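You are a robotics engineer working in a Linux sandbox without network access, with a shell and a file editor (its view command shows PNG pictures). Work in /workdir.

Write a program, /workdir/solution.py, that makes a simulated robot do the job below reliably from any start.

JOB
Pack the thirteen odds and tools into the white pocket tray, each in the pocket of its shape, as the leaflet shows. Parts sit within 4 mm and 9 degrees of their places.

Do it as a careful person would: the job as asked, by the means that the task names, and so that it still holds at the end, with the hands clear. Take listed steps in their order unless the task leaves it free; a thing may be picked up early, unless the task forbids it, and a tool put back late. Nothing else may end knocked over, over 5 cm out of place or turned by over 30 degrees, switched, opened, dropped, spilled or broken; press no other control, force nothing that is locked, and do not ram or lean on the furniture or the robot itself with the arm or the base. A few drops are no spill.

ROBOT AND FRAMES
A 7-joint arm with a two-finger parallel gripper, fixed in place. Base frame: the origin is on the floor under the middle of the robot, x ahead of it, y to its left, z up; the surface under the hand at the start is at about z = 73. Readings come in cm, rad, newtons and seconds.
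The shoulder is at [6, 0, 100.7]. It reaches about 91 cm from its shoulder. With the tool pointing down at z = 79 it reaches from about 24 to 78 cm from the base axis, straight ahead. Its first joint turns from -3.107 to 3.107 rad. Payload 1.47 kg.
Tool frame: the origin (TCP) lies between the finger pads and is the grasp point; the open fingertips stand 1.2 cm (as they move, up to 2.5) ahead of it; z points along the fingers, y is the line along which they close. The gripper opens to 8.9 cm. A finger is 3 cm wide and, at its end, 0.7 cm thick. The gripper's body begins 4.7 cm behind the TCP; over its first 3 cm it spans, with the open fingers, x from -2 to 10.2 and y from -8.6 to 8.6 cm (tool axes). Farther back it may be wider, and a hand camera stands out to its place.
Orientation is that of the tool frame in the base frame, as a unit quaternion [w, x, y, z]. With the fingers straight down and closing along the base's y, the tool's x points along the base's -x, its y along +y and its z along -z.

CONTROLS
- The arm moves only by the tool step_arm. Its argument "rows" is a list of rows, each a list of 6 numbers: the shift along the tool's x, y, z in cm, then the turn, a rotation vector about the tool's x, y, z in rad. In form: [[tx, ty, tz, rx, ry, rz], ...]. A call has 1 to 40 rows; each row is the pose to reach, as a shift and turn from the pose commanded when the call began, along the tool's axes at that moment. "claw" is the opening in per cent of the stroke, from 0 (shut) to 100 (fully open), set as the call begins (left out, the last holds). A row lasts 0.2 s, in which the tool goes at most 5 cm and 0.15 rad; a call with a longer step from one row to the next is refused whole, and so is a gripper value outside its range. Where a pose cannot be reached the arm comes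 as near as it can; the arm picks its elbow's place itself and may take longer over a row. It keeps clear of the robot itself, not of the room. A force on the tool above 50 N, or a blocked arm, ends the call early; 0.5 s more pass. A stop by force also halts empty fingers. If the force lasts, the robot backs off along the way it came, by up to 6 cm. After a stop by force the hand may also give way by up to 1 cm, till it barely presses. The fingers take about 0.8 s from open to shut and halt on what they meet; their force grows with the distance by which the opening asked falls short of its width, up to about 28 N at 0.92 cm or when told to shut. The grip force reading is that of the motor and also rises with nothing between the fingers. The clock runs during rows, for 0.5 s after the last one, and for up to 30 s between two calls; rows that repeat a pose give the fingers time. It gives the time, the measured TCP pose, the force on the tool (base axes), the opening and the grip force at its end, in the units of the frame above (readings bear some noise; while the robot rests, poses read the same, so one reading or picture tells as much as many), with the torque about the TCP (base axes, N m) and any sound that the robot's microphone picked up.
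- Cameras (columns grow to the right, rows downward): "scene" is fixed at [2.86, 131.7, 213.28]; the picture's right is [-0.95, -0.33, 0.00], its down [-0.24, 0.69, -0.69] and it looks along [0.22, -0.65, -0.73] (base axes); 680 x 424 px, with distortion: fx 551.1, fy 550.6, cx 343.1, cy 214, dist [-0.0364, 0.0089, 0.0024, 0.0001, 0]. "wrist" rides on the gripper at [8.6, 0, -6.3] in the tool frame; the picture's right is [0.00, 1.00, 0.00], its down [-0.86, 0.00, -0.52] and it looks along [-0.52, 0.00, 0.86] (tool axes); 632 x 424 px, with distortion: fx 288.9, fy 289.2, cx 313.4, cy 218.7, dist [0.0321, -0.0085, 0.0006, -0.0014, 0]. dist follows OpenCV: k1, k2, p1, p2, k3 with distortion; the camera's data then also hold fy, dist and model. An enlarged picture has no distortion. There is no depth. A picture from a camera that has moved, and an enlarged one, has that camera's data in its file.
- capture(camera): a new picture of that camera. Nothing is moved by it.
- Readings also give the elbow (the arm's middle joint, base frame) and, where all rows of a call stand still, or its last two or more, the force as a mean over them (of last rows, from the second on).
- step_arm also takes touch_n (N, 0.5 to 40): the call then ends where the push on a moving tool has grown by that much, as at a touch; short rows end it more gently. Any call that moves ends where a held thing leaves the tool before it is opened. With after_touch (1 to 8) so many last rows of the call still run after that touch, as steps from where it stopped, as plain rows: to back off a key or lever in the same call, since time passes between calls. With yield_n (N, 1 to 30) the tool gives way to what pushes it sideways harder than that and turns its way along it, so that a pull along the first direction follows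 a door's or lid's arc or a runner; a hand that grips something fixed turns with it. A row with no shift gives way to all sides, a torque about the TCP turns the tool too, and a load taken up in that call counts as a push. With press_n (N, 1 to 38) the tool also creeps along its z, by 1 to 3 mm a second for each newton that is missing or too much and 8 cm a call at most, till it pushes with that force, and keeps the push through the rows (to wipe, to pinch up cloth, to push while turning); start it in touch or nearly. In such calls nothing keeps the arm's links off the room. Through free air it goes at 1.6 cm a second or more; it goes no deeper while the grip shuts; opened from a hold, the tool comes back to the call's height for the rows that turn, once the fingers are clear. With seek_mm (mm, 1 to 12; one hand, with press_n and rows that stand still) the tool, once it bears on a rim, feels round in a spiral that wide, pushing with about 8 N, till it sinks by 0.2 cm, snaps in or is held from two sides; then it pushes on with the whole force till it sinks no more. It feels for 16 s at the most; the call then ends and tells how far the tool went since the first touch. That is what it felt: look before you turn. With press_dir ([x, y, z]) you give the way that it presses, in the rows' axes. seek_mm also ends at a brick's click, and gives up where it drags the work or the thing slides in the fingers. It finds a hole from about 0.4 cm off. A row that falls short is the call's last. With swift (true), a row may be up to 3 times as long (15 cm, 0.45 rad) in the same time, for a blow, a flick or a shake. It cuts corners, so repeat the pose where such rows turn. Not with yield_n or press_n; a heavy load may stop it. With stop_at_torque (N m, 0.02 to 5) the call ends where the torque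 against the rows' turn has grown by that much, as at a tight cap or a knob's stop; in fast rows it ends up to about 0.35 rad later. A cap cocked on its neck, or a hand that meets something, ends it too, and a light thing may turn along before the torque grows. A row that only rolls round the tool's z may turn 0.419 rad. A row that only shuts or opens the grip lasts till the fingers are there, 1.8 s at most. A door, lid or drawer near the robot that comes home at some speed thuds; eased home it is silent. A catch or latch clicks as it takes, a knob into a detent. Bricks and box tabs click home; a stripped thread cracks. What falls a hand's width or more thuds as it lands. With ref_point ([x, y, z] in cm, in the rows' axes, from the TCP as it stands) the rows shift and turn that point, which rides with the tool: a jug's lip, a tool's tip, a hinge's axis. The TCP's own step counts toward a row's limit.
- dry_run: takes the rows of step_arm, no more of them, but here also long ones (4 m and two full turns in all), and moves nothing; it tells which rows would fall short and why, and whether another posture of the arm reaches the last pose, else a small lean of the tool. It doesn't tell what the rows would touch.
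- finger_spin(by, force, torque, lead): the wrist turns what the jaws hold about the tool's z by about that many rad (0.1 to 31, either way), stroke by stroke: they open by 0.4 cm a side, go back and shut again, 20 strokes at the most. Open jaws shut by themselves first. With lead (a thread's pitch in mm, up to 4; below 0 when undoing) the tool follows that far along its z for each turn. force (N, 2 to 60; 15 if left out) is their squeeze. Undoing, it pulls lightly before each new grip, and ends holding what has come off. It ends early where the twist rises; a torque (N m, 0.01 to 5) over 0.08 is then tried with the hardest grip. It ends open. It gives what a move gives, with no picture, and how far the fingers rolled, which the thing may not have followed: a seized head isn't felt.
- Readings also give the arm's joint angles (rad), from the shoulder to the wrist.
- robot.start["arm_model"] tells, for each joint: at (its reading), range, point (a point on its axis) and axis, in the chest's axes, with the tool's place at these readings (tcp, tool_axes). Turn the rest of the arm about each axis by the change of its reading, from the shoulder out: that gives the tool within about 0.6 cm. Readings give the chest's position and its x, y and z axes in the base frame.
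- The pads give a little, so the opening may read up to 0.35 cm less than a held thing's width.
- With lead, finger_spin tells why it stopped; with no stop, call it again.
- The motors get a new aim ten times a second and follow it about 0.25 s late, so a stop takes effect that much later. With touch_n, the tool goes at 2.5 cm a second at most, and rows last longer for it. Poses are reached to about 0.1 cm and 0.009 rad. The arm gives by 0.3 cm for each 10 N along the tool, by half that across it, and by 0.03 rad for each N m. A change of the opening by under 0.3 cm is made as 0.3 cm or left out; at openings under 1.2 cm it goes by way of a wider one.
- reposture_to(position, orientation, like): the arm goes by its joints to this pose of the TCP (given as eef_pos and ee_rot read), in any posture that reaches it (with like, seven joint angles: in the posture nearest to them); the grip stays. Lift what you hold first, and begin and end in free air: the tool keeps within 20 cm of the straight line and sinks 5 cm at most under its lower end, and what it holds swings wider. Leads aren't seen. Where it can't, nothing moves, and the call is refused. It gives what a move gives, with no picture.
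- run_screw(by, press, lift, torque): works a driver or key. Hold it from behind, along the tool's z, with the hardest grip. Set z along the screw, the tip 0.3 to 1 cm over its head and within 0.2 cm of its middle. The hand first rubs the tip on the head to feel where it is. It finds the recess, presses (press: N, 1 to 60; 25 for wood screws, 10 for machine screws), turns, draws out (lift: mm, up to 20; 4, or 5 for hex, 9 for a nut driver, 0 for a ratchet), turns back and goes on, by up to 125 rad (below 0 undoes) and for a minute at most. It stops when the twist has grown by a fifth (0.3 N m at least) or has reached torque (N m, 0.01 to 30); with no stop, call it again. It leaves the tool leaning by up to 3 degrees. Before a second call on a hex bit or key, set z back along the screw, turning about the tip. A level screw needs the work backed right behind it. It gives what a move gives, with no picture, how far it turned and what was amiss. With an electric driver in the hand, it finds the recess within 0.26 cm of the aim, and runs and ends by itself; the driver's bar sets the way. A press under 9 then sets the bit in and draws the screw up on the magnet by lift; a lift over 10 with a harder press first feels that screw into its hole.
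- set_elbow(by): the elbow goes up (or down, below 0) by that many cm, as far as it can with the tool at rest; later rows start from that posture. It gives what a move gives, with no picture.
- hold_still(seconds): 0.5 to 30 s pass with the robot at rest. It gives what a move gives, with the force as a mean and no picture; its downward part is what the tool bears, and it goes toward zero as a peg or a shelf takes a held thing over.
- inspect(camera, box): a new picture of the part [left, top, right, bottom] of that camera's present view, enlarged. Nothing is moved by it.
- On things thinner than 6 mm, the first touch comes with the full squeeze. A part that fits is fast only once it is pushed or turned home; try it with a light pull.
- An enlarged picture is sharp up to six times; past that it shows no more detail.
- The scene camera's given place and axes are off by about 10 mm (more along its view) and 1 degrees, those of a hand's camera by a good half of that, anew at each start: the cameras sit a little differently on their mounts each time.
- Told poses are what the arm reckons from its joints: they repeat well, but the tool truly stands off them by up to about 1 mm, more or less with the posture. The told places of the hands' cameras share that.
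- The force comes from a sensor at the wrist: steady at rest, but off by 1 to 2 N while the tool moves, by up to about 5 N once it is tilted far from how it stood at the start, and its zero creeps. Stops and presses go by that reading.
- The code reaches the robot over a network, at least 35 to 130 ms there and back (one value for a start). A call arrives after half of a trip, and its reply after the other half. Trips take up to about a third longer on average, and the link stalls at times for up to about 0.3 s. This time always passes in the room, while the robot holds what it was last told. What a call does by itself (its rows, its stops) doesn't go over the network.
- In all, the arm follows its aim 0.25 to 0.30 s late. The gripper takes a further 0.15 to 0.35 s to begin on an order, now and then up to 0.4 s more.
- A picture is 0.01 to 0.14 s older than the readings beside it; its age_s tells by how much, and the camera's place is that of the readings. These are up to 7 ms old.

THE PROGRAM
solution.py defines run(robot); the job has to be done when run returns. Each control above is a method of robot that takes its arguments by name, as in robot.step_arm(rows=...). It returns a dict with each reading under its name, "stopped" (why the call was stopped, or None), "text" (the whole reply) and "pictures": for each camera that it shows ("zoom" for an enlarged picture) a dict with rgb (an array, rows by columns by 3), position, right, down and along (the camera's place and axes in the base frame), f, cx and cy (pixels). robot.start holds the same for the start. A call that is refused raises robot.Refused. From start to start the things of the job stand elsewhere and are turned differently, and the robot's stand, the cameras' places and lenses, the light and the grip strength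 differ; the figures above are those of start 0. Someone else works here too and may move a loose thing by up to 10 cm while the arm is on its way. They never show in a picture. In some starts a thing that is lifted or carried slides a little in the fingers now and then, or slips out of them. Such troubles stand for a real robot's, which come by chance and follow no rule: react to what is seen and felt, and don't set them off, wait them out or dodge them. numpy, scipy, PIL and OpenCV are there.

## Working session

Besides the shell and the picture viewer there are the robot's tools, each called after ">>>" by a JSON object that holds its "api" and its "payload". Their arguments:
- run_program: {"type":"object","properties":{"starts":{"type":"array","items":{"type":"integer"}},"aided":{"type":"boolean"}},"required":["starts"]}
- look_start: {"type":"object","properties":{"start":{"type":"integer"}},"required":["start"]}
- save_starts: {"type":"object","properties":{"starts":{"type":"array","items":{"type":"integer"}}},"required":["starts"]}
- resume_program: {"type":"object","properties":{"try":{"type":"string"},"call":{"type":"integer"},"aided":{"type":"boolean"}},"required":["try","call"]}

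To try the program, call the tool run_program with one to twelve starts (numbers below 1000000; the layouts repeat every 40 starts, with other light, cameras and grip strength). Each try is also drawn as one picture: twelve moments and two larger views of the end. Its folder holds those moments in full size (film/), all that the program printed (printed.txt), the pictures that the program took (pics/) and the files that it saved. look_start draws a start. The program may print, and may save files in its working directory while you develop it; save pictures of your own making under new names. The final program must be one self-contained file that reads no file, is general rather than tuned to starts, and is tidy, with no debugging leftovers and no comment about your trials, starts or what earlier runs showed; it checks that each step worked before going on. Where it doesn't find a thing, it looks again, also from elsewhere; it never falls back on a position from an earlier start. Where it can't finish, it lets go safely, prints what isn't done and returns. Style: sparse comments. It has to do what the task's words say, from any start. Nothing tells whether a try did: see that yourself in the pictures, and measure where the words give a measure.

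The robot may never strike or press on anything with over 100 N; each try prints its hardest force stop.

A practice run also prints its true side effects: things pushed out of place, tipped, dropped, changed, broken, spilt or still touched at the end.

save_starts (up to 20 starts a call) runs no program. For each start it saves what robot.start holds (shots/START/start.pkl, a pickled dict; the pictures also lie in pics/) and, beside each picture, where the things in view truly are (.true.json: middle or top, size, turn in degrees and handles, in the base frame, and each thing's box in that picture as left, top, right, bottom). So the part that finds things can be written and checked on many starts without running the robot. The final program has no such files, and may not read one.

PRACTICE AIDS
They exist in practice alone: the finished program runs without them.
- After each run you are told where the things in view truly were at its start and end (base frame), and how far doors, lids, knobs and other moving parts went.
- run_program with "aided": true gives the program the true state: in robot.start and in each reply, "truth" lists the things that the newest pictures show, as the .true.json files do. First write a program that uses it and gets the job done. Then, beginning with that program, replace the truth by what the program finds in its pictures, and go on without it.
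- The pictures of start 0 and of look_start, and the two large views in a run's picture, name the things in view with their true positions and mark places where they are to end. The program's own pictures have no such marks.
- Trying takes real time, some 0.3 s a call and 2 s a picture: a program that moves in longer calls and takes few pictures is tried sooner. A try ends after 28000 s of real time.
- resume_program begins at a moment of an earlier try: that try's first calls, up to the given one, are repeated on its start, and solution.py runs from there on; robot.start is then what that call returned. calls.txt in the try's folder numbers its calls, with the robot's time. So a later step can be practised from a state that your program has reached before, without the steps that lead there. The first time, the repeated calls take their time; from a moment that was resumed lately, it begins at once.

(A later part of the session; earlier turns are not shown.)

```bash
cd /workdir && cat src/e_plan.py
```

```text
# ---------------------------------------------------------------- where things are, and how to take them

TILTS = (0, 0.25, 0.5, 0.78, 1.03, -0.25, -0.54, -0.79)
SKEWS = ((0, 0), (0, 0.22), (0, -0.22), (0.35, 0), (-0.35, 0), (0.7, 0), (-0.7, 0))
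PAD_GAP = 0.2


@functools.lru_cache(None)
def hand_points(opening):
    """Points on the outside of the fingers, and with a margin those of the gripper, its camera and the wrist."""
    tip = tip_depth(opening)
    profile = ((0, 0), (0, 0.7), (1.3, 0), (1.3, 1.05), (2.5, 1.05), (3.6, 1.1), (4.4, 1.9), (5.3, 3.9), (6, 4.9), (7.5, 4.9))
    points = [(x, side * (opening / 2 + out), tip - back)
              for back, out in profile for x in (-1.5, -0.5, 0.5, 1.5) for side in (1, -1)]
    points += itertools.product((-2.7, 2.7), (-4.5, -2.2, 0, 2.2, 4.5), (-4.5, -6.5))
    points += itertools.product((4.5, 6.2, 8, 9.5, 11), (-1.8, 0, 1.8), (-5.2, -9))
    return np.vstack([points] + [ring(5.2, z, 14) for z in (-9, -11.5, -14, -17, -20, -23)])


def strain(tool):
    """The reach that is left at this pose, how far the last joint is turned, and where the joint before it can be."""
    flange = tool[:3, 3] - 24.7 * tool[:3, 2]
    back = SHOULDER - flange
    local = back @ tool[:3, :3]
    span = np.hypot(np.hypot(*local[:2]) - 7.6, local[2])
    elbow = (0.55 * back + UP * np.sqrt(max(0, 32.4 ** 2 - span ** 2 / 4))) @ tool[:3, :3]
    return 64.9 - span, abs(heading(-elbow)), flange + np.outer((7.6, -7.6), tool[:3, :2] @ unit(elbow[:2]))


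def posture_cost(tool):
    spare, twist, _ = strain(tool)
    spare = min(spare, strain(shifted(tool, 8 * UP))[0])
    camera = np.hypot(*(apply(tool, (10, 0, -7)) - SHOULDER)[:2])
    if spare < 0.6 or twist > 2.9:
        return np.inf
    return 0.5 * max(0, 4 - spare) + 3 * max(0, twist - 2.4) + 0.4 * max(0, 18 - camera)


def closing_axes(part, up, tight):
    """Nearly level directions in the part's frame across which it can be gripped, each with its width."""
    size = np.r_[(part.body[:, 1] - part.body[:, 0])[:2], part.high[2] - part.low[2]]
    if part.kind == "block":
        axes = [(np.eye(3)[k], size[k]) for k in range(part.turns == 1, 3) if abs(up[k]) < 0.45]
    elif part.kind == "drum" and abs(up[2]) > 0.9:
        axes = [(axis, size[1]) for axis in ring(1, 0, 24)[:12:1 + tight]]
    else:
        side = unit(np.cross(part.axis, up))
        axes = [(apply(pose(turn=lean * part.axis), side), size[1]) for lean in (0, 0.22, -0.22)[:1 + 2 * part.turns]]
        axes += [(UP, size[2])] * bool(tight and abs(up[2]) < 0.45)
    return [(sign * axis, width) for axis, width in axes for sign in (1, -1)]


def seat_fingers(part, axes, width, floors, aside):
    """Where the fingers cover most of the part while their tips stay above both floors.

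    axes: the tool's, in the part's frame. floors: up direction, least height, and the cost of going lower.
    aside: how far off the middle they have to be. Returns the tool's pose in the part's frame and what the hold costs.
    """
    middle, size = part.body.mean(1), part.body[:, 1] - part.body[:, 0]
    by_ends = abs(axes[2, 1]) > 0.7
    middle[2] = part.middle[2] if by_ends else middle[2]
    size = size * (np.abs(axes[:, 1]) < 0.5 if part.kind == "block" or by_ends else part.axis)
    face = ((np.arange(60)[:, None] + 0.5) * (0.819173, 0.671044, 0.549700) % 1 - 0.5) * size @ axes[:, ::2]
    tips = np.dstack(np.meshgrid(aside or np.arange(-2, 2.1, 0.25), np.arange(-2.5, 2.5, 0.08))).reshape(-1, 2)
    cover = (np.clip((1.5 - np.abs(face[:, 0] - tips[:, :1])) / 0.3, 0, 1)
             * np.clip((tips[:, 1:] - face[:, 1]) / 0.4, 0, 1) * (tips[:, 1:] - face[:, 1] < 3.3))
    share = cover.mean(1)
    off_centre = np.linalg.norm(cover @ face, axis=1) / (cover.sum(1) + 1e-9)
    cost = np.where(share > 0.13, 1 - np.sqrt(share), np.inf) + 0.1 * off_centre + 0.03 * np.abs(tips[:, 0])
    places = middle + tips @ axes[:, ::2].T
    for up, least, price in floors:
        lowest = places @ up - 1.5 * abs(axes[:, 0] @ up) - (width / 2 + 0.7) * abs(axes[:, 1] @ up)
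        cost += price * np.maximum(0, least - lowest)
    best = cost.argmin()
    return frame(*axes.T, places[best] - axes[:, 2] * tip_depth(width)), 4 * cost[best]


class Item:
    """One part of the job. T is its pose, None while it is lost; once it is known for sure, its outline will do."""

    def __init__(self, name, part, x, y, turn):
        self.name, self.part = name, part
        self.seat = pose((x, y, TRAY_TOP - part.depth), (0, 0, turn))
        self.T = self.last = None
        self.packed = self.marks_read = self.sure = False
        self.ends_read = True
        self.false_leads, self.failed_picks = [], []

    def put(self, T, sure):
        if self.T is None or np.linalg.norm((T - self.T)[:3, 3]) > 1:
            self.marks_read = False
        self.T = self.last = settle(self.part, T)
        self.sure = sure

    def doubt(self):
        """Forgets what only a close look can tell, as after a fall."""
        self.packed = self.marks_read = self.sure = False
        self.ends_read = self.part.inlay is None

    def seats(self):
        count = self.part.repeats if self.marks_read else self.part.turns or 24
        return [self.seat @ pose(turn=(0, 0, 2 * PI * k / count)) for k in range(count)]


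class Move:
    """A way to take a part and set it down. hand: the tool in the part's frame; target: in the tray's if home.

    skew: how far the hand comes in turned and leaning against the part's sides, where it can't come in square.
    """

    def __init__(self, hand, width, skew, target=None, home=False):
        self.hand, self.width, self.skew, self.target, self.home = hand, width, skew, target, home
        self.span = width / np.cos(skew[0]) + 3 * abs(np.tan(skew[0])) + 1.5 * abs(skew[1])
        self.opening = self.span + 1.0

    def swung(self, T, share=1.0):
        """The part's pose once the closing fingers have turned it into line with them."""
        tool = T @ self.hand
        pivot = apply(tool, (0, 0, tip_depth(self.width)))
        turn = self.skew[0] * UP + self.skew[1] * np.cross(tool[:3, 1], UP)
        return pose(pivot + 0.6 * abs(self.skew[1]) * UP, turn * share) @ shifted(T, -pivot)

    def pick(self, T):
        return self.swung(T) @ self.hand


class Scene:
    def __init__(self):
        self.items = [Item(*step) for step in STEPS]
        self.tray = self.leaflet = None
        self.clutter = self.room = np.zeros(PLAN.shape[:2], np.uint8)

    @property
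    def table(self):
        return self.tray[2, 3]

    def move_tray(self, T):
        for item in self.items:
            if item.packed:
                item.T = T @ inv(self.tray) @ item.T
        self.tray = T

    def load(self):
        return [(item.part, inv(self.tray) @ item.T) for item in self.items if item.packed]

    def target(self, move):
        return self.tray @ move.target if move.home else move.target

    def seat(self, item):
        return min((self.tray @ seat for seat in item.seats()), key=lambda T: angle_between(T, item.T))

    def is_home(self, item):
        part, T, seat = item.part, item.T, self.seat(item)
        off = apply(T, part.middle) - apply(seat, part.middle)
        lift = off[2] + np.abs(T[2, :2]) @ part.high[:2]
        return np.hypot(*off[:2]) < 0.35 and lift < 0.65 * part.depth and angle_between(T, seat) < 0.2

    def map_table(self, views):
        """Notes the room among the parts, and what else lies about on the table."""
        self.clutter, self.room = find_clutter(views, self.tray), np.zeros(PLAN.shape[:2], np.uint8)
        outlines = [footprint(shape, T) for shape, T in self.things() + [(TRAY_BULK, self.tray)] if shape is not LEAFLET]
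        cv2.fillConvexPoly(self.room, cv2.convexHull(np.vstack(outlines)), 1)
        for outline in outlines:
            cv2.fillConvexPoly(self.clutter, outline, 0)
            cv2.polylines(self.clutter, [outline], True, 0, 11)
        self.clutter = cv2.dilate(self.clutter, np.ones((5, 5), np.uint8))

    def things(self, but=None):
        things = [(item.part, item.T) for item in self.items if item.T is not None and item is not but]
        return things + ([] if self.leaflet is None else [(LEAFLET, self.leaflet)])

    def over_tray(self, point, margin=0.0):
        return (np.abs(apply(inv(self.tray), point)[:2]) < np.array([15, 10.5]) + margin).all()

    def near_tray(self, item):
        """Whether the part may be resting on the tray."""
        return TRAY_BULK.distance(apply(inv(self.tray) @ item.T, item.part.points) * (1, 1, 0)).min() < 0.1

    def clearance(self, points, but=None, table=True):
        """The least distance, up to 3, from these points to anything; they may come near the table and the tray's top."""
        local = apply(inv(self.tray), points)
        over, beside = local[:, 2] - TRAY_TOP, (np.abs(local[:, :2]) - TRAY_BULK.high[:2]).max(1)
        least = min(3.0, local[:, 2].min() + 0.8 if table else 3.0, np.maximum(beside, over + 0.8 * (over > 0.03)).min())
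        for shape, T in self.things(but):
            local = apply(inv(T), points)
            local = local[((local > shape.low - 3) & (local < shape.high + 3)).all(1)]
            if len(local):
                least = min(least, shape.distance(local).min() - 0.5 * (shape is LEAFLET))
        return least

    def headroom(self, tool, width, home):
        """How far above this pose the tool must stay for the fingertips to keep off the tray or the table."""
        tips = apply(tool, hand_points(round(width, 1)))[:, 2].min()
        return max(-0.1, self.table + TRAY_TOP * home + 0.1 - tips)

    def room_cost(self, tool, opening, but=None):
        wrist = np.vstack([ring(5, -3, 8), -6 * UP])
        points = np.vstack([apply(tool, hand_points(round(opening, 1))), *(wrist + joint for joint in strain(tool)[2])])
        gap = self.clearance(points, but)
        return np.inf if gap < 0.2 else 3 * max(0, 0.9 - gap) + 1.5 * self.cluttered(points)

    def cluttered(self, points):
        column, row = plan_cell(points[points[:, 2] < self.table + 7.7]).T
        return self.clutter[row, column].any()

    def free_spots(self, item):
        """Places near the arm where the part can be set down on the bare table."""
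        radius = np.linalg.norm(PLAN - SHOULDER[:2], axis=2)
        taken = np.uint8((self.clutter > 0) | (self.room == 0))
        for shape, T in self.things(item) + [(TRAY_BULK, self.tray)]:
            cv2.fillConvexPoly(taken, footprint(shape, T), 1)
        free = cv2.distanceTransform(1 - taken, cv2.DIST_L2, 5) / 2
        worth = (np.minimum(free, item.part.radius + 6) - 0.03 * np.linalg.norm(PLAN - item.T[:2, 3], axis=2)
                 - 0.4 * np.maximum(0, np.abs(radius - 47) - 12) - 99 * (free < 3.5))
        spots = []
        for _ in range(5):
            spots.append(PLAN[np.unravel_index(worth.argmax(), worth.shape)])
            worth[np.linalg.norm(PLAN - spots[-1], axis=2) < 7] = -999
        return [np.r_[spot, self.table] for spot in spots]

    def moves_home(self, item, present):
        seats = [(0.0, self.tray @ seat) for seat in item.seats() if item.T[2, 2] > 0.7]
        return self.moves(item, item.T, seats, True, present)

    def moves_aside(self, item, present):
        """Moves to the table that leave the part better placed: upright, or else a step nearer to that."""
        part, up = item.part, item.T[2, :3]
        spots = list(enumerate(self.free_spots(item)))
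        ahead = heading((self.tray @ item.seat)[:3, 0])
        standing, headlong = ([(0.4 * k + 0.6 * abs(yaw), part.resting(turn_of(pose(turn=(0, 0, ahead + yaw)) @ T), spot))
                               for k, spot in spots for yaw in np.arange(-5, 7) * PI / 6]
                              for T in (np.eye(4), pose(turn=(PI, 0, 0))))
        sides = [unit(up * (1, 1, 0))] if part.kind == "drum" and abs(up[2]) < 0.9 else ring(1, 0, 4)
        lying = [(0.4 * k, part.resting(turn_of(pose(turn=UP * (heading(spot - SHOULDER) + yaw))
                                                @ inv(frame(-UP, np.cross(UP, side), side, 0))), spot))
                 for k, spot in spots for yaw in (-1.57, -1.05, 1.05, 1.57) for side in sides
                 if up[2] < 0.7 and part.turns != 1]
        useful = {}
        for tight in (False, True):
            yield from self.moves(item, item.T, standing[::1 + 2 * tight], False, present, tight)
            for move in self.moves(item, item.T, lying, False, present, tight):
                if id(move.target) not in useful:
                    useful[id(move.target)] = any(self.moves(item, move.target, standing, False, present))
                if useful[id(move.target)]:
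                    yield move
        if up[2] < -0.7:
            yield from self.moves(item, item.T, headlong[::3], False, present, True)

    def moves(self, item, T, targets, home, present, tight=False):
        """Ways to bring the part from the pose T to one of the targets, given as (cost, pose); cheapest first.

        tight: also by poorer holds, which keep the fingers off what is near the part.
        """
        part, up, middle = item.part, T[2, :3], apply(T, item.part.middle)
        floors = [self.table] * (not self.over_tray(middle)) + [self.table + TRAY_TOP] * int(self.over_tray(middle, 4))
        floors += [floors[-1] + 0.8, floors[-1] + 1.6] * tight
        skews = [(turn, lean) for turn, lean in SKEWS if (not turn or part.turns == 1) and (not lean or part.kind == "block")]
        options, holds = [], {}
        for (axis, width), tilt, floor, aside in itertools.product(closing_axes(part, up, tight), TILTS, floors,
                                                                   (0, 0.9, -0.9, 1.8, -1.8)[:1 + 4 * tight]):
            down = unit(axis * (axis @ up) - up)
            z = down * np.cos(tilt) + np.cross(axis, down) * np.sin(tilt)
            axes = np.column_stack([np.cross(axis, z), axis, z])
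            for extra, target in targets:
                end_up = target[2, :3]
                end_tilt, end_lean = np.arctan2(axes[:, 0] @ end_up, -z @ end_up), abs(axis @ end_up)
                if end_lean > (0.3 if part.kind == "rod" and not home else 0.05) or not -0.85 < end_tilt < 1.1:
                    continue
                key = (floor, aside, *axes.round(3).ravel(), *end_up.round(3))
                if key not in holds:
                    end_floor = self.table + TRAY_TOP * home + PAD_GAP - target[2, 3]
                    hand, cost = seat_fingers(part, axes, width, [(up, floor + 0.3 - T[2, 3], 50),
                                                                  (end_up, end_floor, 0.8 if home else 50)], aside)
                    holds[key] = hand, [(cost + np.abs(skew) @ (6, 24) + posture_cost(pick) + 0.2 * angle_between(present, pick)
                                         + 1.5 * sum(angle_between(failed, pick) < 0.2 for failed in item.failed_picks), skew)
                                        for skew in skews for pick in [Move(hand, width, skew).pick(T)]]
                hand, picks = holds[key]
                if min(picks)[0] < 30:
                    place = target @ hand
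                    cost = (extra + posture_cost(place) + 0.1 * width + 0.1 * angle_between(T @ hand, place) + 16 * end_lean
                            + sum(abs(t) * (2.5 if t < 0 else 1.5) for t in (tilt, end_tilt)))
                    options += [(cost + more, Move(hand, width, skew, target, home)) for more, skew in picks
                                if cost + more < 30]
        options.sort(key=lambda option: option[0])
        ready, picks = [], {}
        for cost, move in options + [(np.inf, None)]:
            while ready and ready[0][0] <= cost:
                yield ready.pop(0)[1]
            if move is None:
                return
            key = id(move.hand), move.skew
            if key not in picks:
                picks[key] = self.pick_cost(item, T, move)
            more, move.opening = picks[key]
            if more < np.inf:
                more += self.place_cost(item, move.target @ move.hand, move, 0.35)
            if more < np.inf and (home or self.clearance(apply(move.target, part.surface[0]), item) > 0.7):
                move.cost = cost + more
                move.target = inv(self.tray) @ move.target if home else move.target
                ready = sorted(ready + [(cost + more, move)], key=lambda option: option[0])

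    def place_cost(self, item, tool, move, least):
        """What letting go at this pose costs; by then the part has to be at least so deep in its pocket."""
        raised = self.headroom(tool, move.width, move.home)
        if move.home and item.part.depth - raised < least:
            return np.inf
        return self.room_cost(shifted(tool, raised * UP), move.width + 1.0, item)

    def pick_cost(self, item, T, move):
        """What closing in on the part costs, and how wide to open for it."""
        if any(move.skew) and min(self.clearance(apply(move.swung(T, share), item.part.surface[0]), item)
                                  for share in (0.5, 1)) < 0.4:
            return np.inf, STROKE
        plays = np.array([0.7] if move.skew[1] else [2.4, 1.6, 1.0])
        return min((self.room_cost(move.pick(T), opening, None if T is item.T else item) + 0.4 * k, opening)
                   for k, opening in enumerate(np.minimum(move.span + plays, STROKE)))

    def drags(self, item, present):
        """Ways to draw the part into the open, or over onto its face, by its top: the tool's pose and the stroke."""
        points = apply(item.T, item.part.surface[0])
        height = points[:, 2].max()
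        top, sides = points[points[:, 2] > height - 0.3], points[points[:, 2] > points[:, 2].min() + 0.6]
        top = np.r_[top[np.linalg.norm(top - top.mean(0), axis=1).argmin(), :2], height + tip_depth(0)]
        options = []
        for way in ring(3.5, 0, 16):
            gain = sum(self.clearance(sides + share * way, item, False) for share in (0.3, 0.6, 1))
            gain += 2 * self.room[tuple(plan_cell(top + 2 * way)[::-1])] - abs(way @ item.T[:3, 0]) * (item.part.turns == 1)
            for turn, lead, tilt in itertools.product(np.arange(4) * PI / 2, (0, 0.15), (0, 0.4)):
                outward = np.cross(unit((top - SHOULDER) * (1, 1, 0)), UP)
                tool = pose(top + lead * way, tilt * outward) @ pose(turn=(0, 0, heading(way) + turn)) @ pose(turn=(PI, 0, 0))
                cost = sum(posture_cost(T) + self.room_cost(T, 0, item) for T in (tool, shifted(tool, way)))
                if cost < np.inf:
                    options.append((cost - gain + abs(np.sin(turn)) + 8 * tilt + 0.2 * angle_between(present, tool), tool, way))
        return [option[1:] for option in sorted(options, key=lambda option: option[0])]
```

```bash
cd /workdir && cat src/d_arm.py && cat dev/x_drop.py dev/drops.py dev/judge.py dev/run_tail.py dev/log_tail.py
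```

```text
# ---------------------------------------------------------------- the arm

STROKE = 8.9
CAMERA_PITCH = 0.544


def tip_depth(opening):
    """How far the fingertips stand ahead of the TCP."""
    return np.sqrt(5.5 ** 2 - ((opening - 1.8) / 2) ** 2) - 2.97


def finger_hulls(opening):
    """Convex pieces of both fingers in the tool frame, a little oversize."""
    tip, gap = tip_depth(opening), opening / 2
    plate = box(-1.65, 1.65, gap - 0.12, gap + 0.85, tip - 1.6, tip + 0.12)
    shank = box(-1.7, 1.7, gap - 0.12, gap + 1.25, tip - 5.0, tip - 1.0)
    knuckle = np.vstack([box(-1.9, 1.9, gap + 0.3, gap + 2.0, tip - 5.5, tip - 3.5),
                         box(-1.9, 1.9, gap + 0.3, gap + 4.6, tip - 7.0, tip - 5.2)])
    return [piece * (1, side, 1) for piece in (plate, shank, knuckle) for side in (1, -1)]


def pad_frame(tool, opening):
    """The frame in the middle of the pads: y the way they close, z upward."""
    level = unit(np.cross(tool[:3, 1], UP))
    return frame(level, tool[:3, 1], np.cross(level, tool[:3, 1]), apply(tool, (0, 0, tip_depth(opening) - 0.8)))


def to_polar(T):
    """A tool pose as bearing, radius and height about the first joint, its lean, and its twist (0: camera outward)."""
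    offset = T[:3, 3] - SHOULDER
    bearing = heading(offset)
    local = pose(turn=(0, 0, -bearing)) @ T
    axis = np.cross(-UP, local[:3, 2])
    lean = unit(axis) * np.arctan2(np.linalg.norm(axis), -local[2, 2])
    twist = heading((pose(turn=-lean) @ local)[:3, 0])
    return np.array([bearing, np.hypot(*offset[:2]), T[2, 3], lean[0], lean[1], twist])


def from_polar(polar):
    bearing, radius, z, lean_x, lean_y, twist = polar
    return (pose((*SHOULDER[:2], z), (0, 0, bearing)) @ pose((radius, 0, 0), (lean_x, lean_y, 0))
            @ pose(turn=(0, 0, twist)) @ pose(turn=(PI, 0, 0)))


def between(a, b, step, turn):
    """Poses after a up to b, both polar, so that the wrist never passes its stop."""
    length = np.linalg.norm([(b[0] - a[0]) * max(a[1], b[1]), b[1] - a[1], b[2] - a[2]])
    angle = np.hypot(abs(b[0] - a[0] + b[5] - a[5]) + 0.3 * abs(b[0] - a[0]), np.linalg.norm(b[3:5] - a[3:5]))
    count = int(max(1, np.ceil(length / step), np.ceil(angle / turn)))
    return [from_polar(a + (b - a) * (i + 1) / count) for i in range(count)]


def straight(A, B, step, turn=0.1):
    change = turn_of(inv(A) @ B)
    shift = B[:3, 3] - A[:3, 3]
    count = int(max(1, np.ceil(np.linalg.norm(shift) / step), np.ceil(np.linalg.norm(change) / turn)))
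    return [shifted(A @ pose(turn=change * t), shift * t) for t in (np.arange(count) + 1) / count]


class Arm:
    """The robot's calls in terms of poses. aim is the commanded pose of the tool, tool the measured one."""

    def __init__(self, robot):
        self.robot = robot
        self.offset, self.fix = np.zeros(3), np.eye(4)
        self.slipped_at = None
        self.note(robot.start)
        self.aim = self.tool
        self.mount = inv(self.tool) @ View(robot.start["pictures"]["wrist"]).told

    def note(self, reply):
        w, x, y, z = reply["ee_rot"]
        self.reading = pose(reply["eef_pos"], Rotation.from_quat([x, y, z, w]).as_rotvec())
        self.tool = shifted(self.reading, self.offset)
        self.opening = float(np.clip(reply["opening"], 0, STROKE))
        self.joints, self.stopped = reply["joint angles"], reply.get("stopped") or ""
        if "left the tool" in self.stopped:
            self.slipped_at = self.tool

    def polar(self):
        polar = to_polar(self.aim)
        if abs(polar[5]) > 2.4 and abs(self.joints[6]) > 2:
            polar[5] = wrap(polar[5] + self.joints[6]) - self.joints[6]
        return polar

    def path(self, corners, step=3.5):
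        """The poses from here through these polar corners."""
        corners = [self.polar()] + list(corners)
        return [T for a, b in zip(corners, corners[1:]) for T in between(a, b, step, 0.13)]

    def rows(self, poses):
        steps = [inv(self.aim) @ T for T in poses]
        return [[float(v) for v in (*step[:3, 3], *turn_of(step))] for step in steps]

    def follow(self, poses, opening=None, settle=2, **options):
        """Runs through these poses; False if the arm stopped or fell short."""
        poses = list(poses) + [poses[-1]] * settle
        if opening is not None:
            options["claw"] = float(np.clip(100 * opening / STROKE, 0, 100))
        for i in range(0, len(poses), 40):
            batch = poses[i:i + 40]
            self.note(self.robot.step_arm(rows=self.rows(batch), **options))
            options.pop("claw", None)
            miss = inv(batch[-1]) @ self.tool
            if self.stopped or np.linalg.norm(miss[:3, 3]) > 0.4 or np.linalg.norm(turn_of(miss)) > 0.04:
                trace('short', self.stopped[:60], miss[:3, 3].round(2), turn_of(miss).round(2)) if 'touch_n' not in options else 0
                self.aim = self.tool
                return False
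            self.aim = batch[-1]
        return True

    def line(self, T, step=2.0, **options):
        return self.follow(straight(self.aim, T, step), **options)

    def rise(self, by):
        return self.line(shifted(self.aim, by * UP), step=1.2)

    def grip(self, opening):
        self.follow([self.aim], opening)

    def can_follow(self, poses):
        rows = np.array(self.rows(poses[i] for i in np.unique(np.linspace(0, len(poses) - 1, 40).round().astype(int))))
        for before, turn in zip(rows[:, 3:], rows[1:, 3:]):
            turn += 2 * PI * unit(turn) * np.round((before - turn) @ unit(turn) / (2 * PI))
        try:
            reply = self.robot.dry_run(rows=rows.tolist())
        except self.robot.Refused:
            return False
        trace('dry', reply["would fall short"][-150:]) if "would fall short" in reply else 0
        return "would fall short" not in reply

    def reposture(self, polar):
        """Goes by the joints to this pose, with the elbow up and the wrist unflipped."""
        T = from_polar(polar)
        x, y, z, w = Rotation.from_matrix(T[:3, :3]).as_quat().tolist()
        try:
            self.note(self.robot.reposture_to(position=(T[:3, 3] - self.offset).tolist(), orientation=[w, x, y, z],
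                                              like=[float(polar[0]), -0.2, 0, 1.9, 0, 1.45, -float(polar[5])]))
        except self.robot.Refused:
            trace('reposture refused')
            return False
        self.aim = self.tool
        trace('repostured', np.round(self.joints, 2), self.stopped)
        return not self.stopped

    def raise_elbow(self):
        try:
            self.note(self.robot.set_elbow(by=20))
        except self.robot.Refused:
            pass

    def view(self, picture):
        view = View(picture, self.fix)
        view.tool, view.reading = view.told @ inv(self.mount), self.reading
        for piece in finger_hulls(self.opening):
            view.cover(view.blind, apply(view.tool, piece))
        return view

    def look(self, box=None):
        """Takes a picture; its camera data also give the tool's pose more truly than the readings do."""
        if box is None:
            view = self.view(self.robot.capture(camera="wrist")["pictures"]["wrist"])
            self.offset = (view.tool - self.reading)[:3, 3]
            self.aim = self.tool = view.tool
            return view
        return self.view(self.robot.inspect(camera="wrist", box=[int(v) for v in box])["pictures"]["zoom"])


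def hooks(job):
    rng = np.random.default_rng(int(abs(job.arm.joints[0]) * 1e4) + SEED)
    done, deliver = set(), job.deliver

    def dropping(item, move):
        arm, scene = job.arm, job.scene
        if not move.home or item.name in done or (ONLY and item.name not in ONLY):
            return deliver(item, move)
        done.add(item.name)
        goal = job.above(scene.target(move) @ inv(job.grip), move.width, scene.table + TRAY_TOP + 2)
        poses = arm.path(job.route(goal, arm.opening))
        n = int(len(poses) * rng.uniform(0.3, 0.95))
        arm.follow(poses[:max(n - 1, 1)], settle=0)
        arm.follow((poses[max(n - 1, 1):] + poses[-1:] * 3)[:3], move.width + 1.0, settle=0)
        arm.slipped_at = arm.tool
        trace('DROP', item.name, apply(arm.tool @ job.grip, item.part.middle).round(1))
        return False
    job.deliver = dropping


SEED, ONLY = 0, ()
import sys,os; sys.path.insert(0,'/workdir/dev')
from data import *
tot=ok=0
for pat in sys.argv[1:]:
 for r in sorted(map(os.path.basename,glob.glob(f'/workdir/runs/{pat}*'))):
  L=pickle.load(open(f'/workdir/runs/{r}/log.pkl','rb'))
  tr=[(e['n'],t) for e in L for t in e.get('trace',())]
  ev=[(n,t[1]) for n,t in tr if t[0]=='slipped']
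  trays=[(e['n'],tpose(t)) for e in L if e['call']=='capture' for t in e['out'].get('truth') or () if 'tray' in t['name']]
  print(r)
  for n,nm in ev:
    P=ITEM[nm];k=[s[0] for s in STEPS].index(nm)
    later=[s[0] for s in STEPS[k+1:]]
    end=min([m for m,t in tr if m>n and t[0] in('move','no move') and t[1] in later]+[L[-1]['n']])
    tray=[T for m,T in trays if m<=n][-1];seat=tray@pose((*STEPS[k][2:4],TRAY_TOP-P.depth));mid=apply(seat,P.middle)
    seen=[(e['n'],t) for e in L if n+3<=e['n'] and e['call']=='capture' for t in e['out'].get('truth') or () if NAMES.get(t['name']) is P]
    was=[s for e in L if e['n']<=n for s in e.get('steps',())][-1][3]['items']
    if P is CAPACITOR:
        o=was['first capacitor' if k==11 else 'second capacitor'][0]
        if o is not None: seen=[(m,t) for m,t in seen if np.linalg.norm(t['centre']-apply(o,P.middle))>1]
    if not seen: print('  ',n,nm,'never seen');tot+=1;continue
    t=seen[0][1];loc=apply(inv(tray),t['centre']);u=[t for m,t in seen if m<=end]
    tray2=[T for m,T in trays if m<=end][-1];mid=apply(tray2@inv(tray),mid)
    good=bool(u) and np.linalg.norm(u[-1]['centre']-mid)<.4 and (u[-1]['tilt']<8 or P is MARKER)
    c=lambda k:sum(n<=m<end and t[0]==k for m,t in tr)
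    tot+=1;ok+=good
    print('  ','ok  ' if good else 'FAIL',n,nm[:11].ljust(11),'at',loc.round(1),'tilt',t['tilt'],'calls',end-n,{k:c(k) for k in('found','move','no move','lowered','no room','short') if c(k)>(k in('found','move','lowered'))})
print(ok,'/',tot)
"""verdict per run from the last truth seen + trace summary (aided runs)"""
import sys,os; sys.path.insert(0,'/workdir/dev')
from data import *
def verdict(things):
    tray=tpose([t for t in things if 'tray' in t['name']][0]);bad=[];worst=0
    for name,P,x,y,turn in STEPS:
        seat=tray@pose((x,y,TRAY_TOP-P.depth),(0,0,turn));mid=apply(seat,P.middle)
        ts=[t for t in things if NAMES.get(t['name']) is P]
        if not ts: bad.append(name+' unseen');continue
        t=min(ts,key=lambda t:np.linalg.norm(t['centre']-mid));d=np.linalg.norm(t['centre']-mid)
        n=P.repeats or P.turns;a=abs(np.degrees(wrap(np.radians(t['yaw'])-heading(seat[:3,0]),2*PI/n))) if n else 0
        worst=max(worst,d)
        if d>.35 or a>8 or t['tilt']>5: bad.append(f'{name} {d:.1f}cm {a:.0f}deg tilt {t["tilt"]}')
    return bad or f'ALL IN ({worst:.2f})'
for pat in sys.argv[1:]:
  for r in sorted(map(os.path.basename,glob.glob(f'/workdir/runs/{pat}*' if '_' not in pat else f'/workdir/runs/{pat}')),key=lambda r:(r[:3],int(r.split('start')[1].split('_')[0]))):
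    tr=open(f'/workdir/runs/{r}/trace.txt').read().split('\n')
    order=[]
    for l in tr:
        w=l.split()
        if len(w)>2 and w[1]=='move':
            nm=' '.join(w[2:4]) if w[2] in('fuse','first','second') else w[2]
            if not order or order[-1]!=nm: order.append(nm)
    cnt=lambda k:sum(k in l for l in tr)
    L=pickle.load(open(f'/workdir/runs/{r}/log.pkl','rb'));th=[t for e in [e for e in L if e['call']=='capture'][-2:] for t in e['out'].get('truth') or ()]
    print(r,verdict(th) if any('tray' in t['name'] for t in th) else '-','order ok' if order==[s[0] for s in STEPS] else order,{k.strip():cnt(k) for k in('slipped',' slid ','lowered','askew','no room',' dry ','tray lost','reposture','down False',' short ') if cnt(k)},open(f'/workdir/runs/{r}/printed.txt').read().strip()[-200:].replace('\n',' | '))


_trace = []


def trace(*a):
    _trace.append(' '.join(str(x) for x in (_spy.n, *a)))
    if LOG:
        LOG[-1].setdefault('trace', []).append(a)


def _state(job):
    s = job.scene
    return dict(tray=s.tray, leaflet=s.leaflet, items={i.name: (i.T, i.packed) for i in s.items},
                held=job.held and (job.held.name, job.grip))


def _wrap(name):
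    f = getattr(Job, name)

    def g(self, *a, **k):
        before = _state(self)
        e = LOG[-1] if LOG else {}
        out = f(self, *a, **k)
        if name == 'take':
            e = LOG[-1]
        e.setdefault('steps', []).append((name, [getattr(x, 'name', None) for x in a], before, _state(self)))
        return out
    setattr(Job, name, g)


for _n in ('sight_held', 'seated', 'refresh', 'take'):
    _wrap(_n)


def hooks(job):
    pass


#HOOKS
def run(robot):
    global _spy
    import time
    np.set_printoptions(suppress=True, linewidth=200, legacy='1.25')
    _spy = _Spy(robot)
    try:
        job = Job(_spy)
        hooks(job)
        job.run()
    finally:
        _dump()
        open('trace.txt', 'w').write('\n'.join(_trace) + '\n')
        print('cpu', round(time.process_time()), 'calls', _spy.n)


LOG = []
_look = Arm.look


class _Spy:
    def __init__(self, robot):
        self.r = robot; self.start = robot.start; self.Refused = robot.Refused; self.n = 0; self.truth = robot.start.get('truth')

    def __getattr__(self, name):
        def call(**kw):
            self.n += 1
            out = getattr(self.r, name)(**kw)
            self.truth = out.get('truth', self.truth)
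            e = dict(n=self.n, call=name, kw={k: v for k, v in kw.items() if k != 'rows'}, rows=len(kw.get('rows', ())),
                     out={k: v for k, v in out.items() if k != 'pictures'},
                     pic={c: {k: v for k, v in p.items() if k != 'rgb'} for c, p in out.get('pictures', {}).items()})
            LOG.append(e)
            return out
        return call


def _dump():
    import pickle
    pickle.dump(LOG, open('log.pkl', 'wb'))


def _look2(self, box=None):
    v = _look(self, box)
    LOG[-1].update(tool=self.reading, aim=self.aim, opening=self.opening, fix=self.fix, mount=self.mount)
    return v


Arm.look = _look2
```

```bash
cd /workdir && cat src/b_models.py src/b_parts.py src/c_zfind.py
```

```text
# ---------------------------------------------------------------- the tray and the leaflet

TRAY_TOP = 2.2


def rectangle(x, y, length, width):
    return np.array([(-1, -1), (1, -1), (1, 1), (-1, 1)]) * (length / 2, width / 2) + (x, y)


def circle(x, y, diameter):
    return lathe([(0, diameter / 2)], (x, y), 40)[:, :2]


def stepped(y, x0, x1, x2, first, second):
    side = np.array([(x0, -first), (x1, -first), (x1, -second), (x2, -second)]) * (1, 0.5)
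    return np.vstack([side, side[::-1] * (1, -1)]) + (0, y)


class Tray:
    """The edges of the tray's top face; its frame lies on the table, x along the rows."""

    middle, axis = np.array([0, 0, TRAY_TOP]), np.zeros(3)
    rings = [rectangle(0, 0, 30, 21)[::-1],
             stepped(-8.2, -13.625, -5.375, 1.625, 2.65, 1.05), rectangle(9.5, -8.2, 5.85, 2.65),
             rectangle(-7.5, -4, 12.25, 2.25), stepped(-4, 0.375, 6.475, 13.625, 1.85, 2.85),
             circle(-10.8, 1.2, 5.45), circle(-3.5, 1.2, 4.25), rectangle(4, 1.2, 5.05, 3.85),
             rectangle(11.2, 1.2, 4.25, 3.25), rectangle(-11, 7.4, 4.45, 2.45), rectangle(-5.2, 7.4, 1.95, 2.85),
             circle(0, 7.4, 2.75), circle(5.2, 7.4, 2.75), circle(11.2, 7.4, 3.45)]

    def __init__(self):
        points, across = [], []
        for k, ring in enumerate(self.rings):
            for a, b in zip(ring, np.roll(ring, -1, 0)):
                length = np.linalg.norm(b - a)
                count = 1 if len(ring) > 8 else int(length / (0.4 if k else 0.9))
                for t in (np.arange(count) + 1) / (count + 1):
                    points.append([*(a + t * (b - a)), TRAY_TOP])
                    across.append([(b - a)[1] / length, (a - b)[0] / length, 0])
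        self.points, self.across = np.array(points), np.array(across)

    def outline(self, *_):
        return self.points, self.across, None

    def rims(self, T):
        return [apply(T, np.column_stack([ring, np.full(len(ring), TRAY_TOP)])) for ring in self.rings]


TRAY = Tray()
TRAY_BULK = Shape([("white", box(-15.4, 15.4, -10.9, 10.9, 0, TRAY_TOP))])

# The leaflet and its stand; the frame lies in the middle of the sheet's foot, x toward its back.
LEAFLET = Shape([("white", np.array([(x, y, z) for x, z in ((0, 0), (13.4, 26.5), (19.3, 0)) for y in (-21, 21)]))])


# ---------------------------------------------------------------- the parts

def block(length, width, z0, z1, bevel=0.0):
    return box(-length / 2, length / 2, -width / 2, width / 2, z0, z1, bevel)


def cut(points, z0, z1):
    return np.column_stack([points[:, :2], np.clip(points[:, 2], z0, z1)])


def drum(radius, z0, z1, chamfer=0.0, at=(0, 0), sides=32):
    top = [(z1 - chamfer, radius), (z1, radius - chamfer)] if chamfer else [(z1, radius)]
    return lathe([(z0, radius)] + top, at, sides)


def ring(radius, z, count, at=(0, 0), turn=0.0):
    a = np.arange(count) * 2 * PI / count + turn
    return np.column_stack([at[0] + radius * np.cos(a), at[1] + radius * np.sin(a), np.full(count, z)])


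class Part(Shape):
    """Its frame lies in the middle of its underside, x along its length.

    kind: "rod" lies along x, "drum" stands along z, "block" has flat sides. body: the box that the fingers may take.
    marks: pairs of points that differ in colour, which tell how it is turned; they repeat so many times a turn.
    inlay: where both ends have the same shape, points on the top's inlay and points beside it.
    """

    def __init__(self, kind, solids, body, depth, marks=None, repeats=0, inlay=None):
        super().__init__(solids)
        self.kind, self.depth, self.marks, self.repeats, self.inlay = kind, depth, marks, repeats, inlay
        self.body = np.array(body, float).reshape(3, 2)
        self.turns = {"drum": 0, "block": 2}[kind] if self.radius < 5 else 1
        self.axis = np.array({"rod": (1, 0, 0), "drum": UP, "block": (0, 0, 0)}[kind], float)
        points, normals, solid = self.skin(900)
        colour = self.colours[solid]
        share = np.sqrt(np.bincount(colour).astype(float) + 1e-9)
        keep = np.arange(len(points)) * 0.618034 % 1 < 260 / (share.sum() * share[colour])
        self.surface = points[keep], normals[keep], colour[keep]

    def resting(self, turn, place):
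        """Its pose when turned so and set down on this place."""
        T = pose(turn=turn)
        return shifted(T, place - np.r_[apply(T, self.middle)[:2], apply(T, self.points)[:, 2].min()])

    def tumbles(self):
        """The ways that it can lie after a fall, as turns."""
        sides = ((PI / 2, 0, 0), (-PI / 2, 0, 0), (0, PI / 2, 0), (0, -PI / 2, 0), (PI, 0, 0))
        return {0: sides[::4], 1: sides[:2] * (self.kind == "block"), 2: sides}[self.turns]

    def leanings(self):
        """The ways that it can lean on something."""
        return tuple(tuple(np.divide(turn, 2)) for turn in self.tumbles() if turn[0] != PI)

    def flipped(self, T):
        return T @ pose(self.middle, (PI, 0, 0)) @ pose(-self.middle)


SCREWDRIVER = Part("rod", [("green", rod([(-7.52, 0.9), (-7.25, 1.2), (-0.3, 1.2), (0.5, 0.7)], 1.2)),
                           ("steel", rod([(0.5, 0.22), (6.5, 0.22), (7.45, 0.08)], 1.2, 12))],
                   (-6.0, -0.4, -1.2, 1.2, 0, 2.4), 1.3)
BRUSH = Part("block", [("red", box(-6.38, 0.2, -0.8, 0.8, 0.3, 1.44, 0.3)),
                       ("red", box(-0.25, 1.1, -1.24, 1.24, 0.18, 1.58, 0.25)),
                       ("steel", box(0.8, 3.44, -1.3, 1.3, 0.14, 1.66, 0.05)),
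                       ("black", box(3.44, 6.44, -1.2, 1.2, 0.17, 1.63))],
             (-0.2, 3.0, -1.3, 1.3, 0.1, 1.7), 0.8)
MARKER = Part("rod", [("white", rod([(-5.98, 0.76), (-5.8, 0.95), (2.23, 0.95)], 0.95)),
                      ("blue", rod([(-5.57, 0.965), (-4.58, 0.965)], 0.95)),
                      ("blue", rod([(2.23, 1.0), (5.9, 1.0), (6.03, 0.88)], 0.95))],
              (-2.5, 2.5, -0.95, 0.95, 0, 1.9), 0.9)
FUSE_HOLDER = Part("block", [("white", block(5.6, 2.4, 0, 2.38, 0.12)), ("brick", block(3.2, 1.2, 2.38, 2.4))],
                   (-2.8, 2.8, -1.2, 1.2, 0, 2.4), 1.2, inlay=(block(2, 0.4, 2.4, 2.4), block(3, 1.8, 2.4, 2.4)))
TIMER = Part("drum", [("orange", lathe([(0, 2.37), (0.22, 2.59), (2.21, 2.59), (2.42, 2.38)])),
                      ("white", drum(2.24, 2.42, 2.44)), ("black", drum(0.78, 2.44, 3.1, 0.08, sides=24))],
             (-2.6, 2.6, -2.6, 2.6, 0, 2.3), 1.1,
             marks=(ring(1.8, 2.44, 12), ring(1.8, 2.44, 12, turn=PI / 12)), repeats=12)
BUZZER = Part("drum", [("black", drum(2.0, 0, 1.92)), ("steel", drum(1.65, 1.92, 2.15))],
              (-2, 2, -2, 2, 0, 1.9), 1.0, inlay=(ring(1.0, 2.15, 12), ring(1.85, 1.92, 12)))
CHARGER = Part("block", [("white", block(4.8, 3.6, 0, 2.8, 0.3)), ("black", block(1.3, 0.6, 2.8, 2.81))],
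               (-2.4, 2.4, -1.8, 1.8, 0.2, 2.6), 1.2,
               marks=(box(-0.3, 0.3, 0.1, 0.15, 2.81, 2.81), box(-1.3, 1.3, -0.5, 0.5, 2.8, 2.8)), repeats=1,
               inlay=(block(0.6, 0.2, 2.8, 2.8), block(2.6, 1.6, 2.8, 2.8)))
TRANSFORMER = Part("block", [("iron", block(3.96, 2.96, 0, 3.14)), ("yellow", cut(block(2.56, 2.97, 2, 3.6, 0.38), 3.14, 4))],
                   (-2, 2, -1.5, 1.5, 0, 3.0), 1.3)
BOTTLE = Part("block", [("wine", block(4.17, 2.17, 0, 5.02, 0.25)), ("gold", drum(0.8, 5.02, 6.8, 0.08, sides=24))],
              (-2.1, 2.1, -1.1, 1.1, 0.2, 4.8), 1.6)
BATTERY = Part("block", [("teal", cut(block(2.58, 1.68, 0, 4.54, 0.16), 0, 3.35)),
                         ("copper", cut(block(2.58, 1.68, 0, 4.54, 0.16), 3.35, 5)),
                         ("steel", drum(0.34, 4.54, 4.8, 0.05, (0.63, 0), 12)),
                         ("steel", drum(0.27, 4.54, 4.8, 0.05, (-0.63, 0), 12))],
               (-1.3, 1.3, -0.85, 0.85, 0.1, 4.4), 1.6,
               marks=(ring(0.3, 4.8, 12, (0.64, 0)), ring(0.55, 4.55, 12, (0.64, 0))), repeats=1)
CAPACITOR = Part("drum", [("navy", drum(1.24, 0, 4.18, 0.11)), ("steel", drum(0.93, 4.18, 4.2))],
                 (-1.25, 1.25, -1.25, 1.25, 0, 4.0), 1.6,
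                 marks=[np.vstack([ring(r, z, 8, (x, 0)) for x in (-0.5, 0.5) for z in (4.22, 4.3, 4.38)])
                        for r in (0.06, 0.28)], repeats=2, inlay=(ring(0.6, 4.2, 12), ring(1.08, 4.18, 12)))
MOTOR = Part("drum", [("black", drum(1.6, 0, 0.7)), ("can", drum(1.6, 0.7, 3.77, 0.14)),
                      ("can", drum(0.15, 3.77, 4.69, sides=8)), ("gold", drum(0.44, 4.69, 5.25, 0.05, sides=12))],
             (-1.6, 1.6, -1.6, 1.6, 0, 3.6), 1.6)

# The leaflet's steps: name, part, and its pocket's x, y and turn on the tray.
STEPS = [("screwdriver", SCREWDRIVER, -5.96, -8.2, 0), ("brush", BRUSH, 7, -4, 0), ("marker", MARKER, -7.5, -4, 0),
         ("fuse holder", FUSE_HOLDER, 9.5, -8.2, 0), ("timer", TIMER, -10.8, 1.2, 0), ("buzzer", BUZZER, -3.5, 1.2, 0),
         ("charger", CHARGER, 4, 1.2, 0), ("transformer", TRANSFORMER, 11.2, 1.2, 0), ("bottle", BOTTLE, -11, 7.4, 0),
         ("battery", BATTERY, -5.2, 7.4, PI / 2), ("first capacitor", CAPACITOR, 0, 7.4, 0),
         ("second capacitor", CAPACITOR, 5.2, 7.4, 0), ("motor", MOTOR, 11.2, 7.4, 0)]


# ---------------------------------------------------------------- finding parts

PER_CM = 3.0
LYING = (1, 1, 0.06, 0.01, 0.01, 0.3)
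ASKEW = (0.6, 0.6, 0.6, 0.25, 0.25, 0.25)
SEATED = (0.1, 0.1, 0.05, 0.005, 0.005, 0.03)
UPRIGHT = ((0, 0, 0),)


@functools.lru_cache(None)
def top_layers(part, tumble):
    """The part from above: for each material its colour, its height and a fine mask."""
    T = part.resting(tumble, np.zeros(3))
    half = int((part.radius + 1.2) * PER_CM)
    steps = np.arange(-3 * half - 1, 3 * half + 2) / (3 * PER_CM)
    spots = np.dstack([*np.meshgrid(steps, steps), np.zeros((len(steps),) * 2)]).reshape(-1, 3)
    t, solid = part.cast(apply(inv(T), 200 * UP), (spots - 200 * UP) @ T[:3, :3])
    colour = np.where(np.isfinite(t), part.colours[solid], -1)
    return [(c, np.median(200 * (1 - t[colour == c])), np.float32(colour == c).reshape(len(steps), -1))
            for c in set(colour) - {-1} if (colour == c).sum() > 20]


@functools.lru_cache(None)
def top_patterns(part, tumble, yaw):
    layers = top_layers(part, tumble)
    total = sum(mask.sum() ** 0.3 for _, _, mask in layers)
    patterns = []
    for _, _, mask in layers:
        size = len(mask)
        turned = cv2.warpAffine(mask, cv2.getRotationMatrix2D((size // 2,) * 2, -np.degrees(yaw), 1), (size, size))
        small = cv2.resize(turned, (size // 3,) * 2, interpolation=cv2.INTER_AREA)
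        around = np.maximum(cv2.GaussianBlur(small, (0, 0), 0.6 * PER_CM) - small, 0)
        patterns.append((small / small.sum() - 0.5 * around / around.sum()) * mask.sum() ** 0.3 / total)
    return patterns


def sightings(view, part, level, tumble, centre, radius, mask, count):
    """Poses where the picture, seen from above, is most like the part's top."""
    low, high = centre[:2] - radius - part.radius - 1, centre[:2] + radius + part.radius + 1
    x, y = np.meshgrid(*(np.arange(a, b, 1 / PER_CM) for a, b in zip(low, high)))
    maps = []
    for colour, height, _ in top_layers(part, tumble):
        uv = view.project(np.dstack([x, y, np.full_like(x, level + height)]))
        maps.append(view.sample(uv, view.odds(colour, 1)) * (view.sees(uv) & (view.pick(mask, uv) == 0)))
    turns = 1 if any(tumble) else part.turns
    yaws = np.arange(0, 2 * PI / turns - 0.01, PI / (20 if part.radius > 5 else 12)) if turns else [0.0]
    scores = np.array([sum(cv2.filter2D(odds, -1, pattern) for odds, pattern in zip(maps, top_patterns(part, tumble, yaw)))
                       for yaw in yaws])
    best = scores.max(0) * (np.hypot(x - centre[0], y - centre[1]) < radius)
    peaks = np.argwhere((best == maximum_filter(best, 7)) & (best > 0.3))
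    peaks = sorted(map(tuple, peaks), key=lambda p: -best[p])[:count]
    return [pose((x[p], y[p], level), (0, 0, yaws[scores[:, p[0], p[1]].argmax()])) @ part.resting(tumble, np.zeros(3))
            for p in peaks]


def colour_votes(view, part, T, shifts, mask, floor=0.0):
    """For each shift in the picture and each point of the part's near side: the odds of its colour there."""
    points, normals, colour = part.surface
    facing = (unit(apply(inv(T), view.eye) - points) * normals).sum(1)
    keep = (facing > 0.15) & (apply(T, points)[:, 2] > floor)
    kinds = 2 * colour[keep] + (normals[keep] @ T[2, :3] > 0.55)
    uv = view.project(apply(T, points[keep])) + shifts[:, None]
    seen = view.sees(uv) & (view.pick(mask, uv) == 0)
    votes = np.zeros(seen.shape, np.float32)
    for kind in set(kinds):
        votes[:, kinds == kind] = view.pick(view.odds(kind // 2, kind % 2), uv[:, kinds == kind])
    return votes * seen, seen, facing[keep], colour[keep]


def slide(view, part, T, mask):
    """Shifts a pose a little to where its colours agree best."""
    middle = apply(T, part.middle)
    shifts = (np.argwhere(np.ones((5, 5))) - 2) * 0.22 * view.f / np.linalg.norm(middle - view.eye)
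    votes, _, facing, _ = colour_votes(view, part, T, shifts, mask)
    score = votes @ facing / facing.sum() - 0.02 * np.abs(np.argwhere(np.ones((5, 5))) - 2).sum(1)
    moved = view.on_level([view.project(middle) + shifts[score.argmax()]], middle[2])[0]
    return score.max(), shifted(T, moved - middle)


def judge(view, part, fit, mask, floor=0.0):
    """Rates a fit by its outline and its colours above the level floor, from 0 to 1."""
    votes, seen, facing, colour = colour_votes(view, part, fit.T, np.zeros((1, 2)), mask, floor)
    weight = facing * seen[0]
    agree = np.clip(votes[0] / 2 + 0.75, 0, 1)
    each = [(agree @ (weight * (colour == c)) + 1) / (weight[colour == c].sum() + 2) for c in set(colour)]
    fit.visible = weight.sum() / max(facing.sum(), 1)
    fit.rating = fit.support * np.sqrt(agree @ weight / max(weight.sum(), 1) * min(each, default=0))
    fit.rating *= 1 if fit.T[2, 2] > 0.7 else 0.9
    return fit


def settle(part, T):
    """The same pose, with a rod rolled so that its z points up."""
    if part.kind != "rod":
        return T
    side = unit(np.cross(UP, T[:3, 0]))
    level = frame(T[:3, 0], side, np.cross(T[:3, 0], side), apply(T, part.middle))
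    return level @ pose(-part.middle)


def read_marks(view, part, T):
    """Turns the pose about the part's axis to where its marks stand out most."""
    def contrast(P):
        mark, beside = (view.sample(view.project(apply(P, points))[None]) for points in part.marks)
        return np.linalg.norm(beside - mark, axis=2).mean() if part.turns else (beside - mark).mean()

    yaws = [0, PI] if part.turns else np.linspace(-PI, PI, 60, endpoint=False) / part.repeats
    return max((T @ pose(turn=(0, 0, yaw)) for yaw in yaws), key=contrast)


def read_ends(view, part, T):
    """Tells the part's top from its underside by whether the end that faces the camera shows the inlay."""
    facing = unit(view.eye - apply(T, part.middle)) @ T[:3, 2]
    T = T if facing > 0 else part.flipped(T)
    inlay, beside = (np.median(view.sample(view.project(apply(T, points))[None])[0], axis=0) for points in part.inlay)
    trace('ends', round(facing, 2), round(np.linalg.norm(inlay - beside) / np.linalg.norm(inlay + beside + 20), 2))
    return T if np.linalg.norm(inlay - beside) > 0.13 * np.linalg.norm(inlay + beside + 20) else part.flipped(T)


def masked(view, things, before=None):
    """The pixels that these things cover; with before, only the parts that are nearer than that point."""
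    mask = np.zeros_like(view.blind)
    for shape, T in things:
        if before is None or (isinstance(shape, Part) and
                              np.linalg.norm(apply(T, shape.middle) - view.eye) < np.linalg.norm(before - view.eye)):
            view.cover(mask, apply(T, shape.points))
    return mask


def fit_in_depth(views, part, T, things):
    """The best fit to two views of a part that may lie anyhow, and nearer or farther than this pose."""
    T = fit_pose(views[:1], part, T, ASKEW, 0.4, things).T
    ray = unit(apply(T, part.middle) - views[0].eye)
    return max((fit_pose(views, part, shifted(T, by * ray), ASKEW, 0.4, things) for by in (0, -0.9, 0.9, 1.8)),
               key=lambda fit: fit.support)


def guesses(view, part, level, centre, radius, mask, tumbles):
    return sorted((slide(view, part, T, mask) for tumble in tumbles
                   for T in sightings(view, part, level, tumble, centre, radius, mask, 8)), key=lambda guess: -guess[0])


def search(view, part, level, centre, radius, things, tumbles=UPRIGHT):
    """Fits of the part lying on this level within radius of centre."""
    mask = masked(view, things)
    fits = [judge(view, part, fit_pose([view], part, T, LYING, 0.4, things), mask)
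            for score, T in guesses(view, part, level, centre, radius, mask, tumbles)[:3 + len(tumbles)] if score > -0.3]
    return [fit for fit in fits if fit.visible > 0.55]


def search_tray(view, part, tray, things):
    """Fits of the part lying anyhow on the tray, whose own colours and rims mustn't be taken for it."""
    mask = masked(view, things)
    on_tray = view.against(masked(view, [(TRAY_BULK, tray)]) & ~mask)
    view, tumbles = view.without(TRAY.rims(tray)), UPRIGHT + part.tumbles() + part.leanings()
    fits = [fit_pose([view], part, T, ASKEW, 0.4, things) for _, T in
            guesses(on_tray, part, tray[2, 3] + TRAY_TOP, tray[:3, 3], 19, mask, tumbles)[:24]]
    return [judge(view, part, fit, masked(view, things, apply(fit.T, part.middle))) for fit in fits]
```

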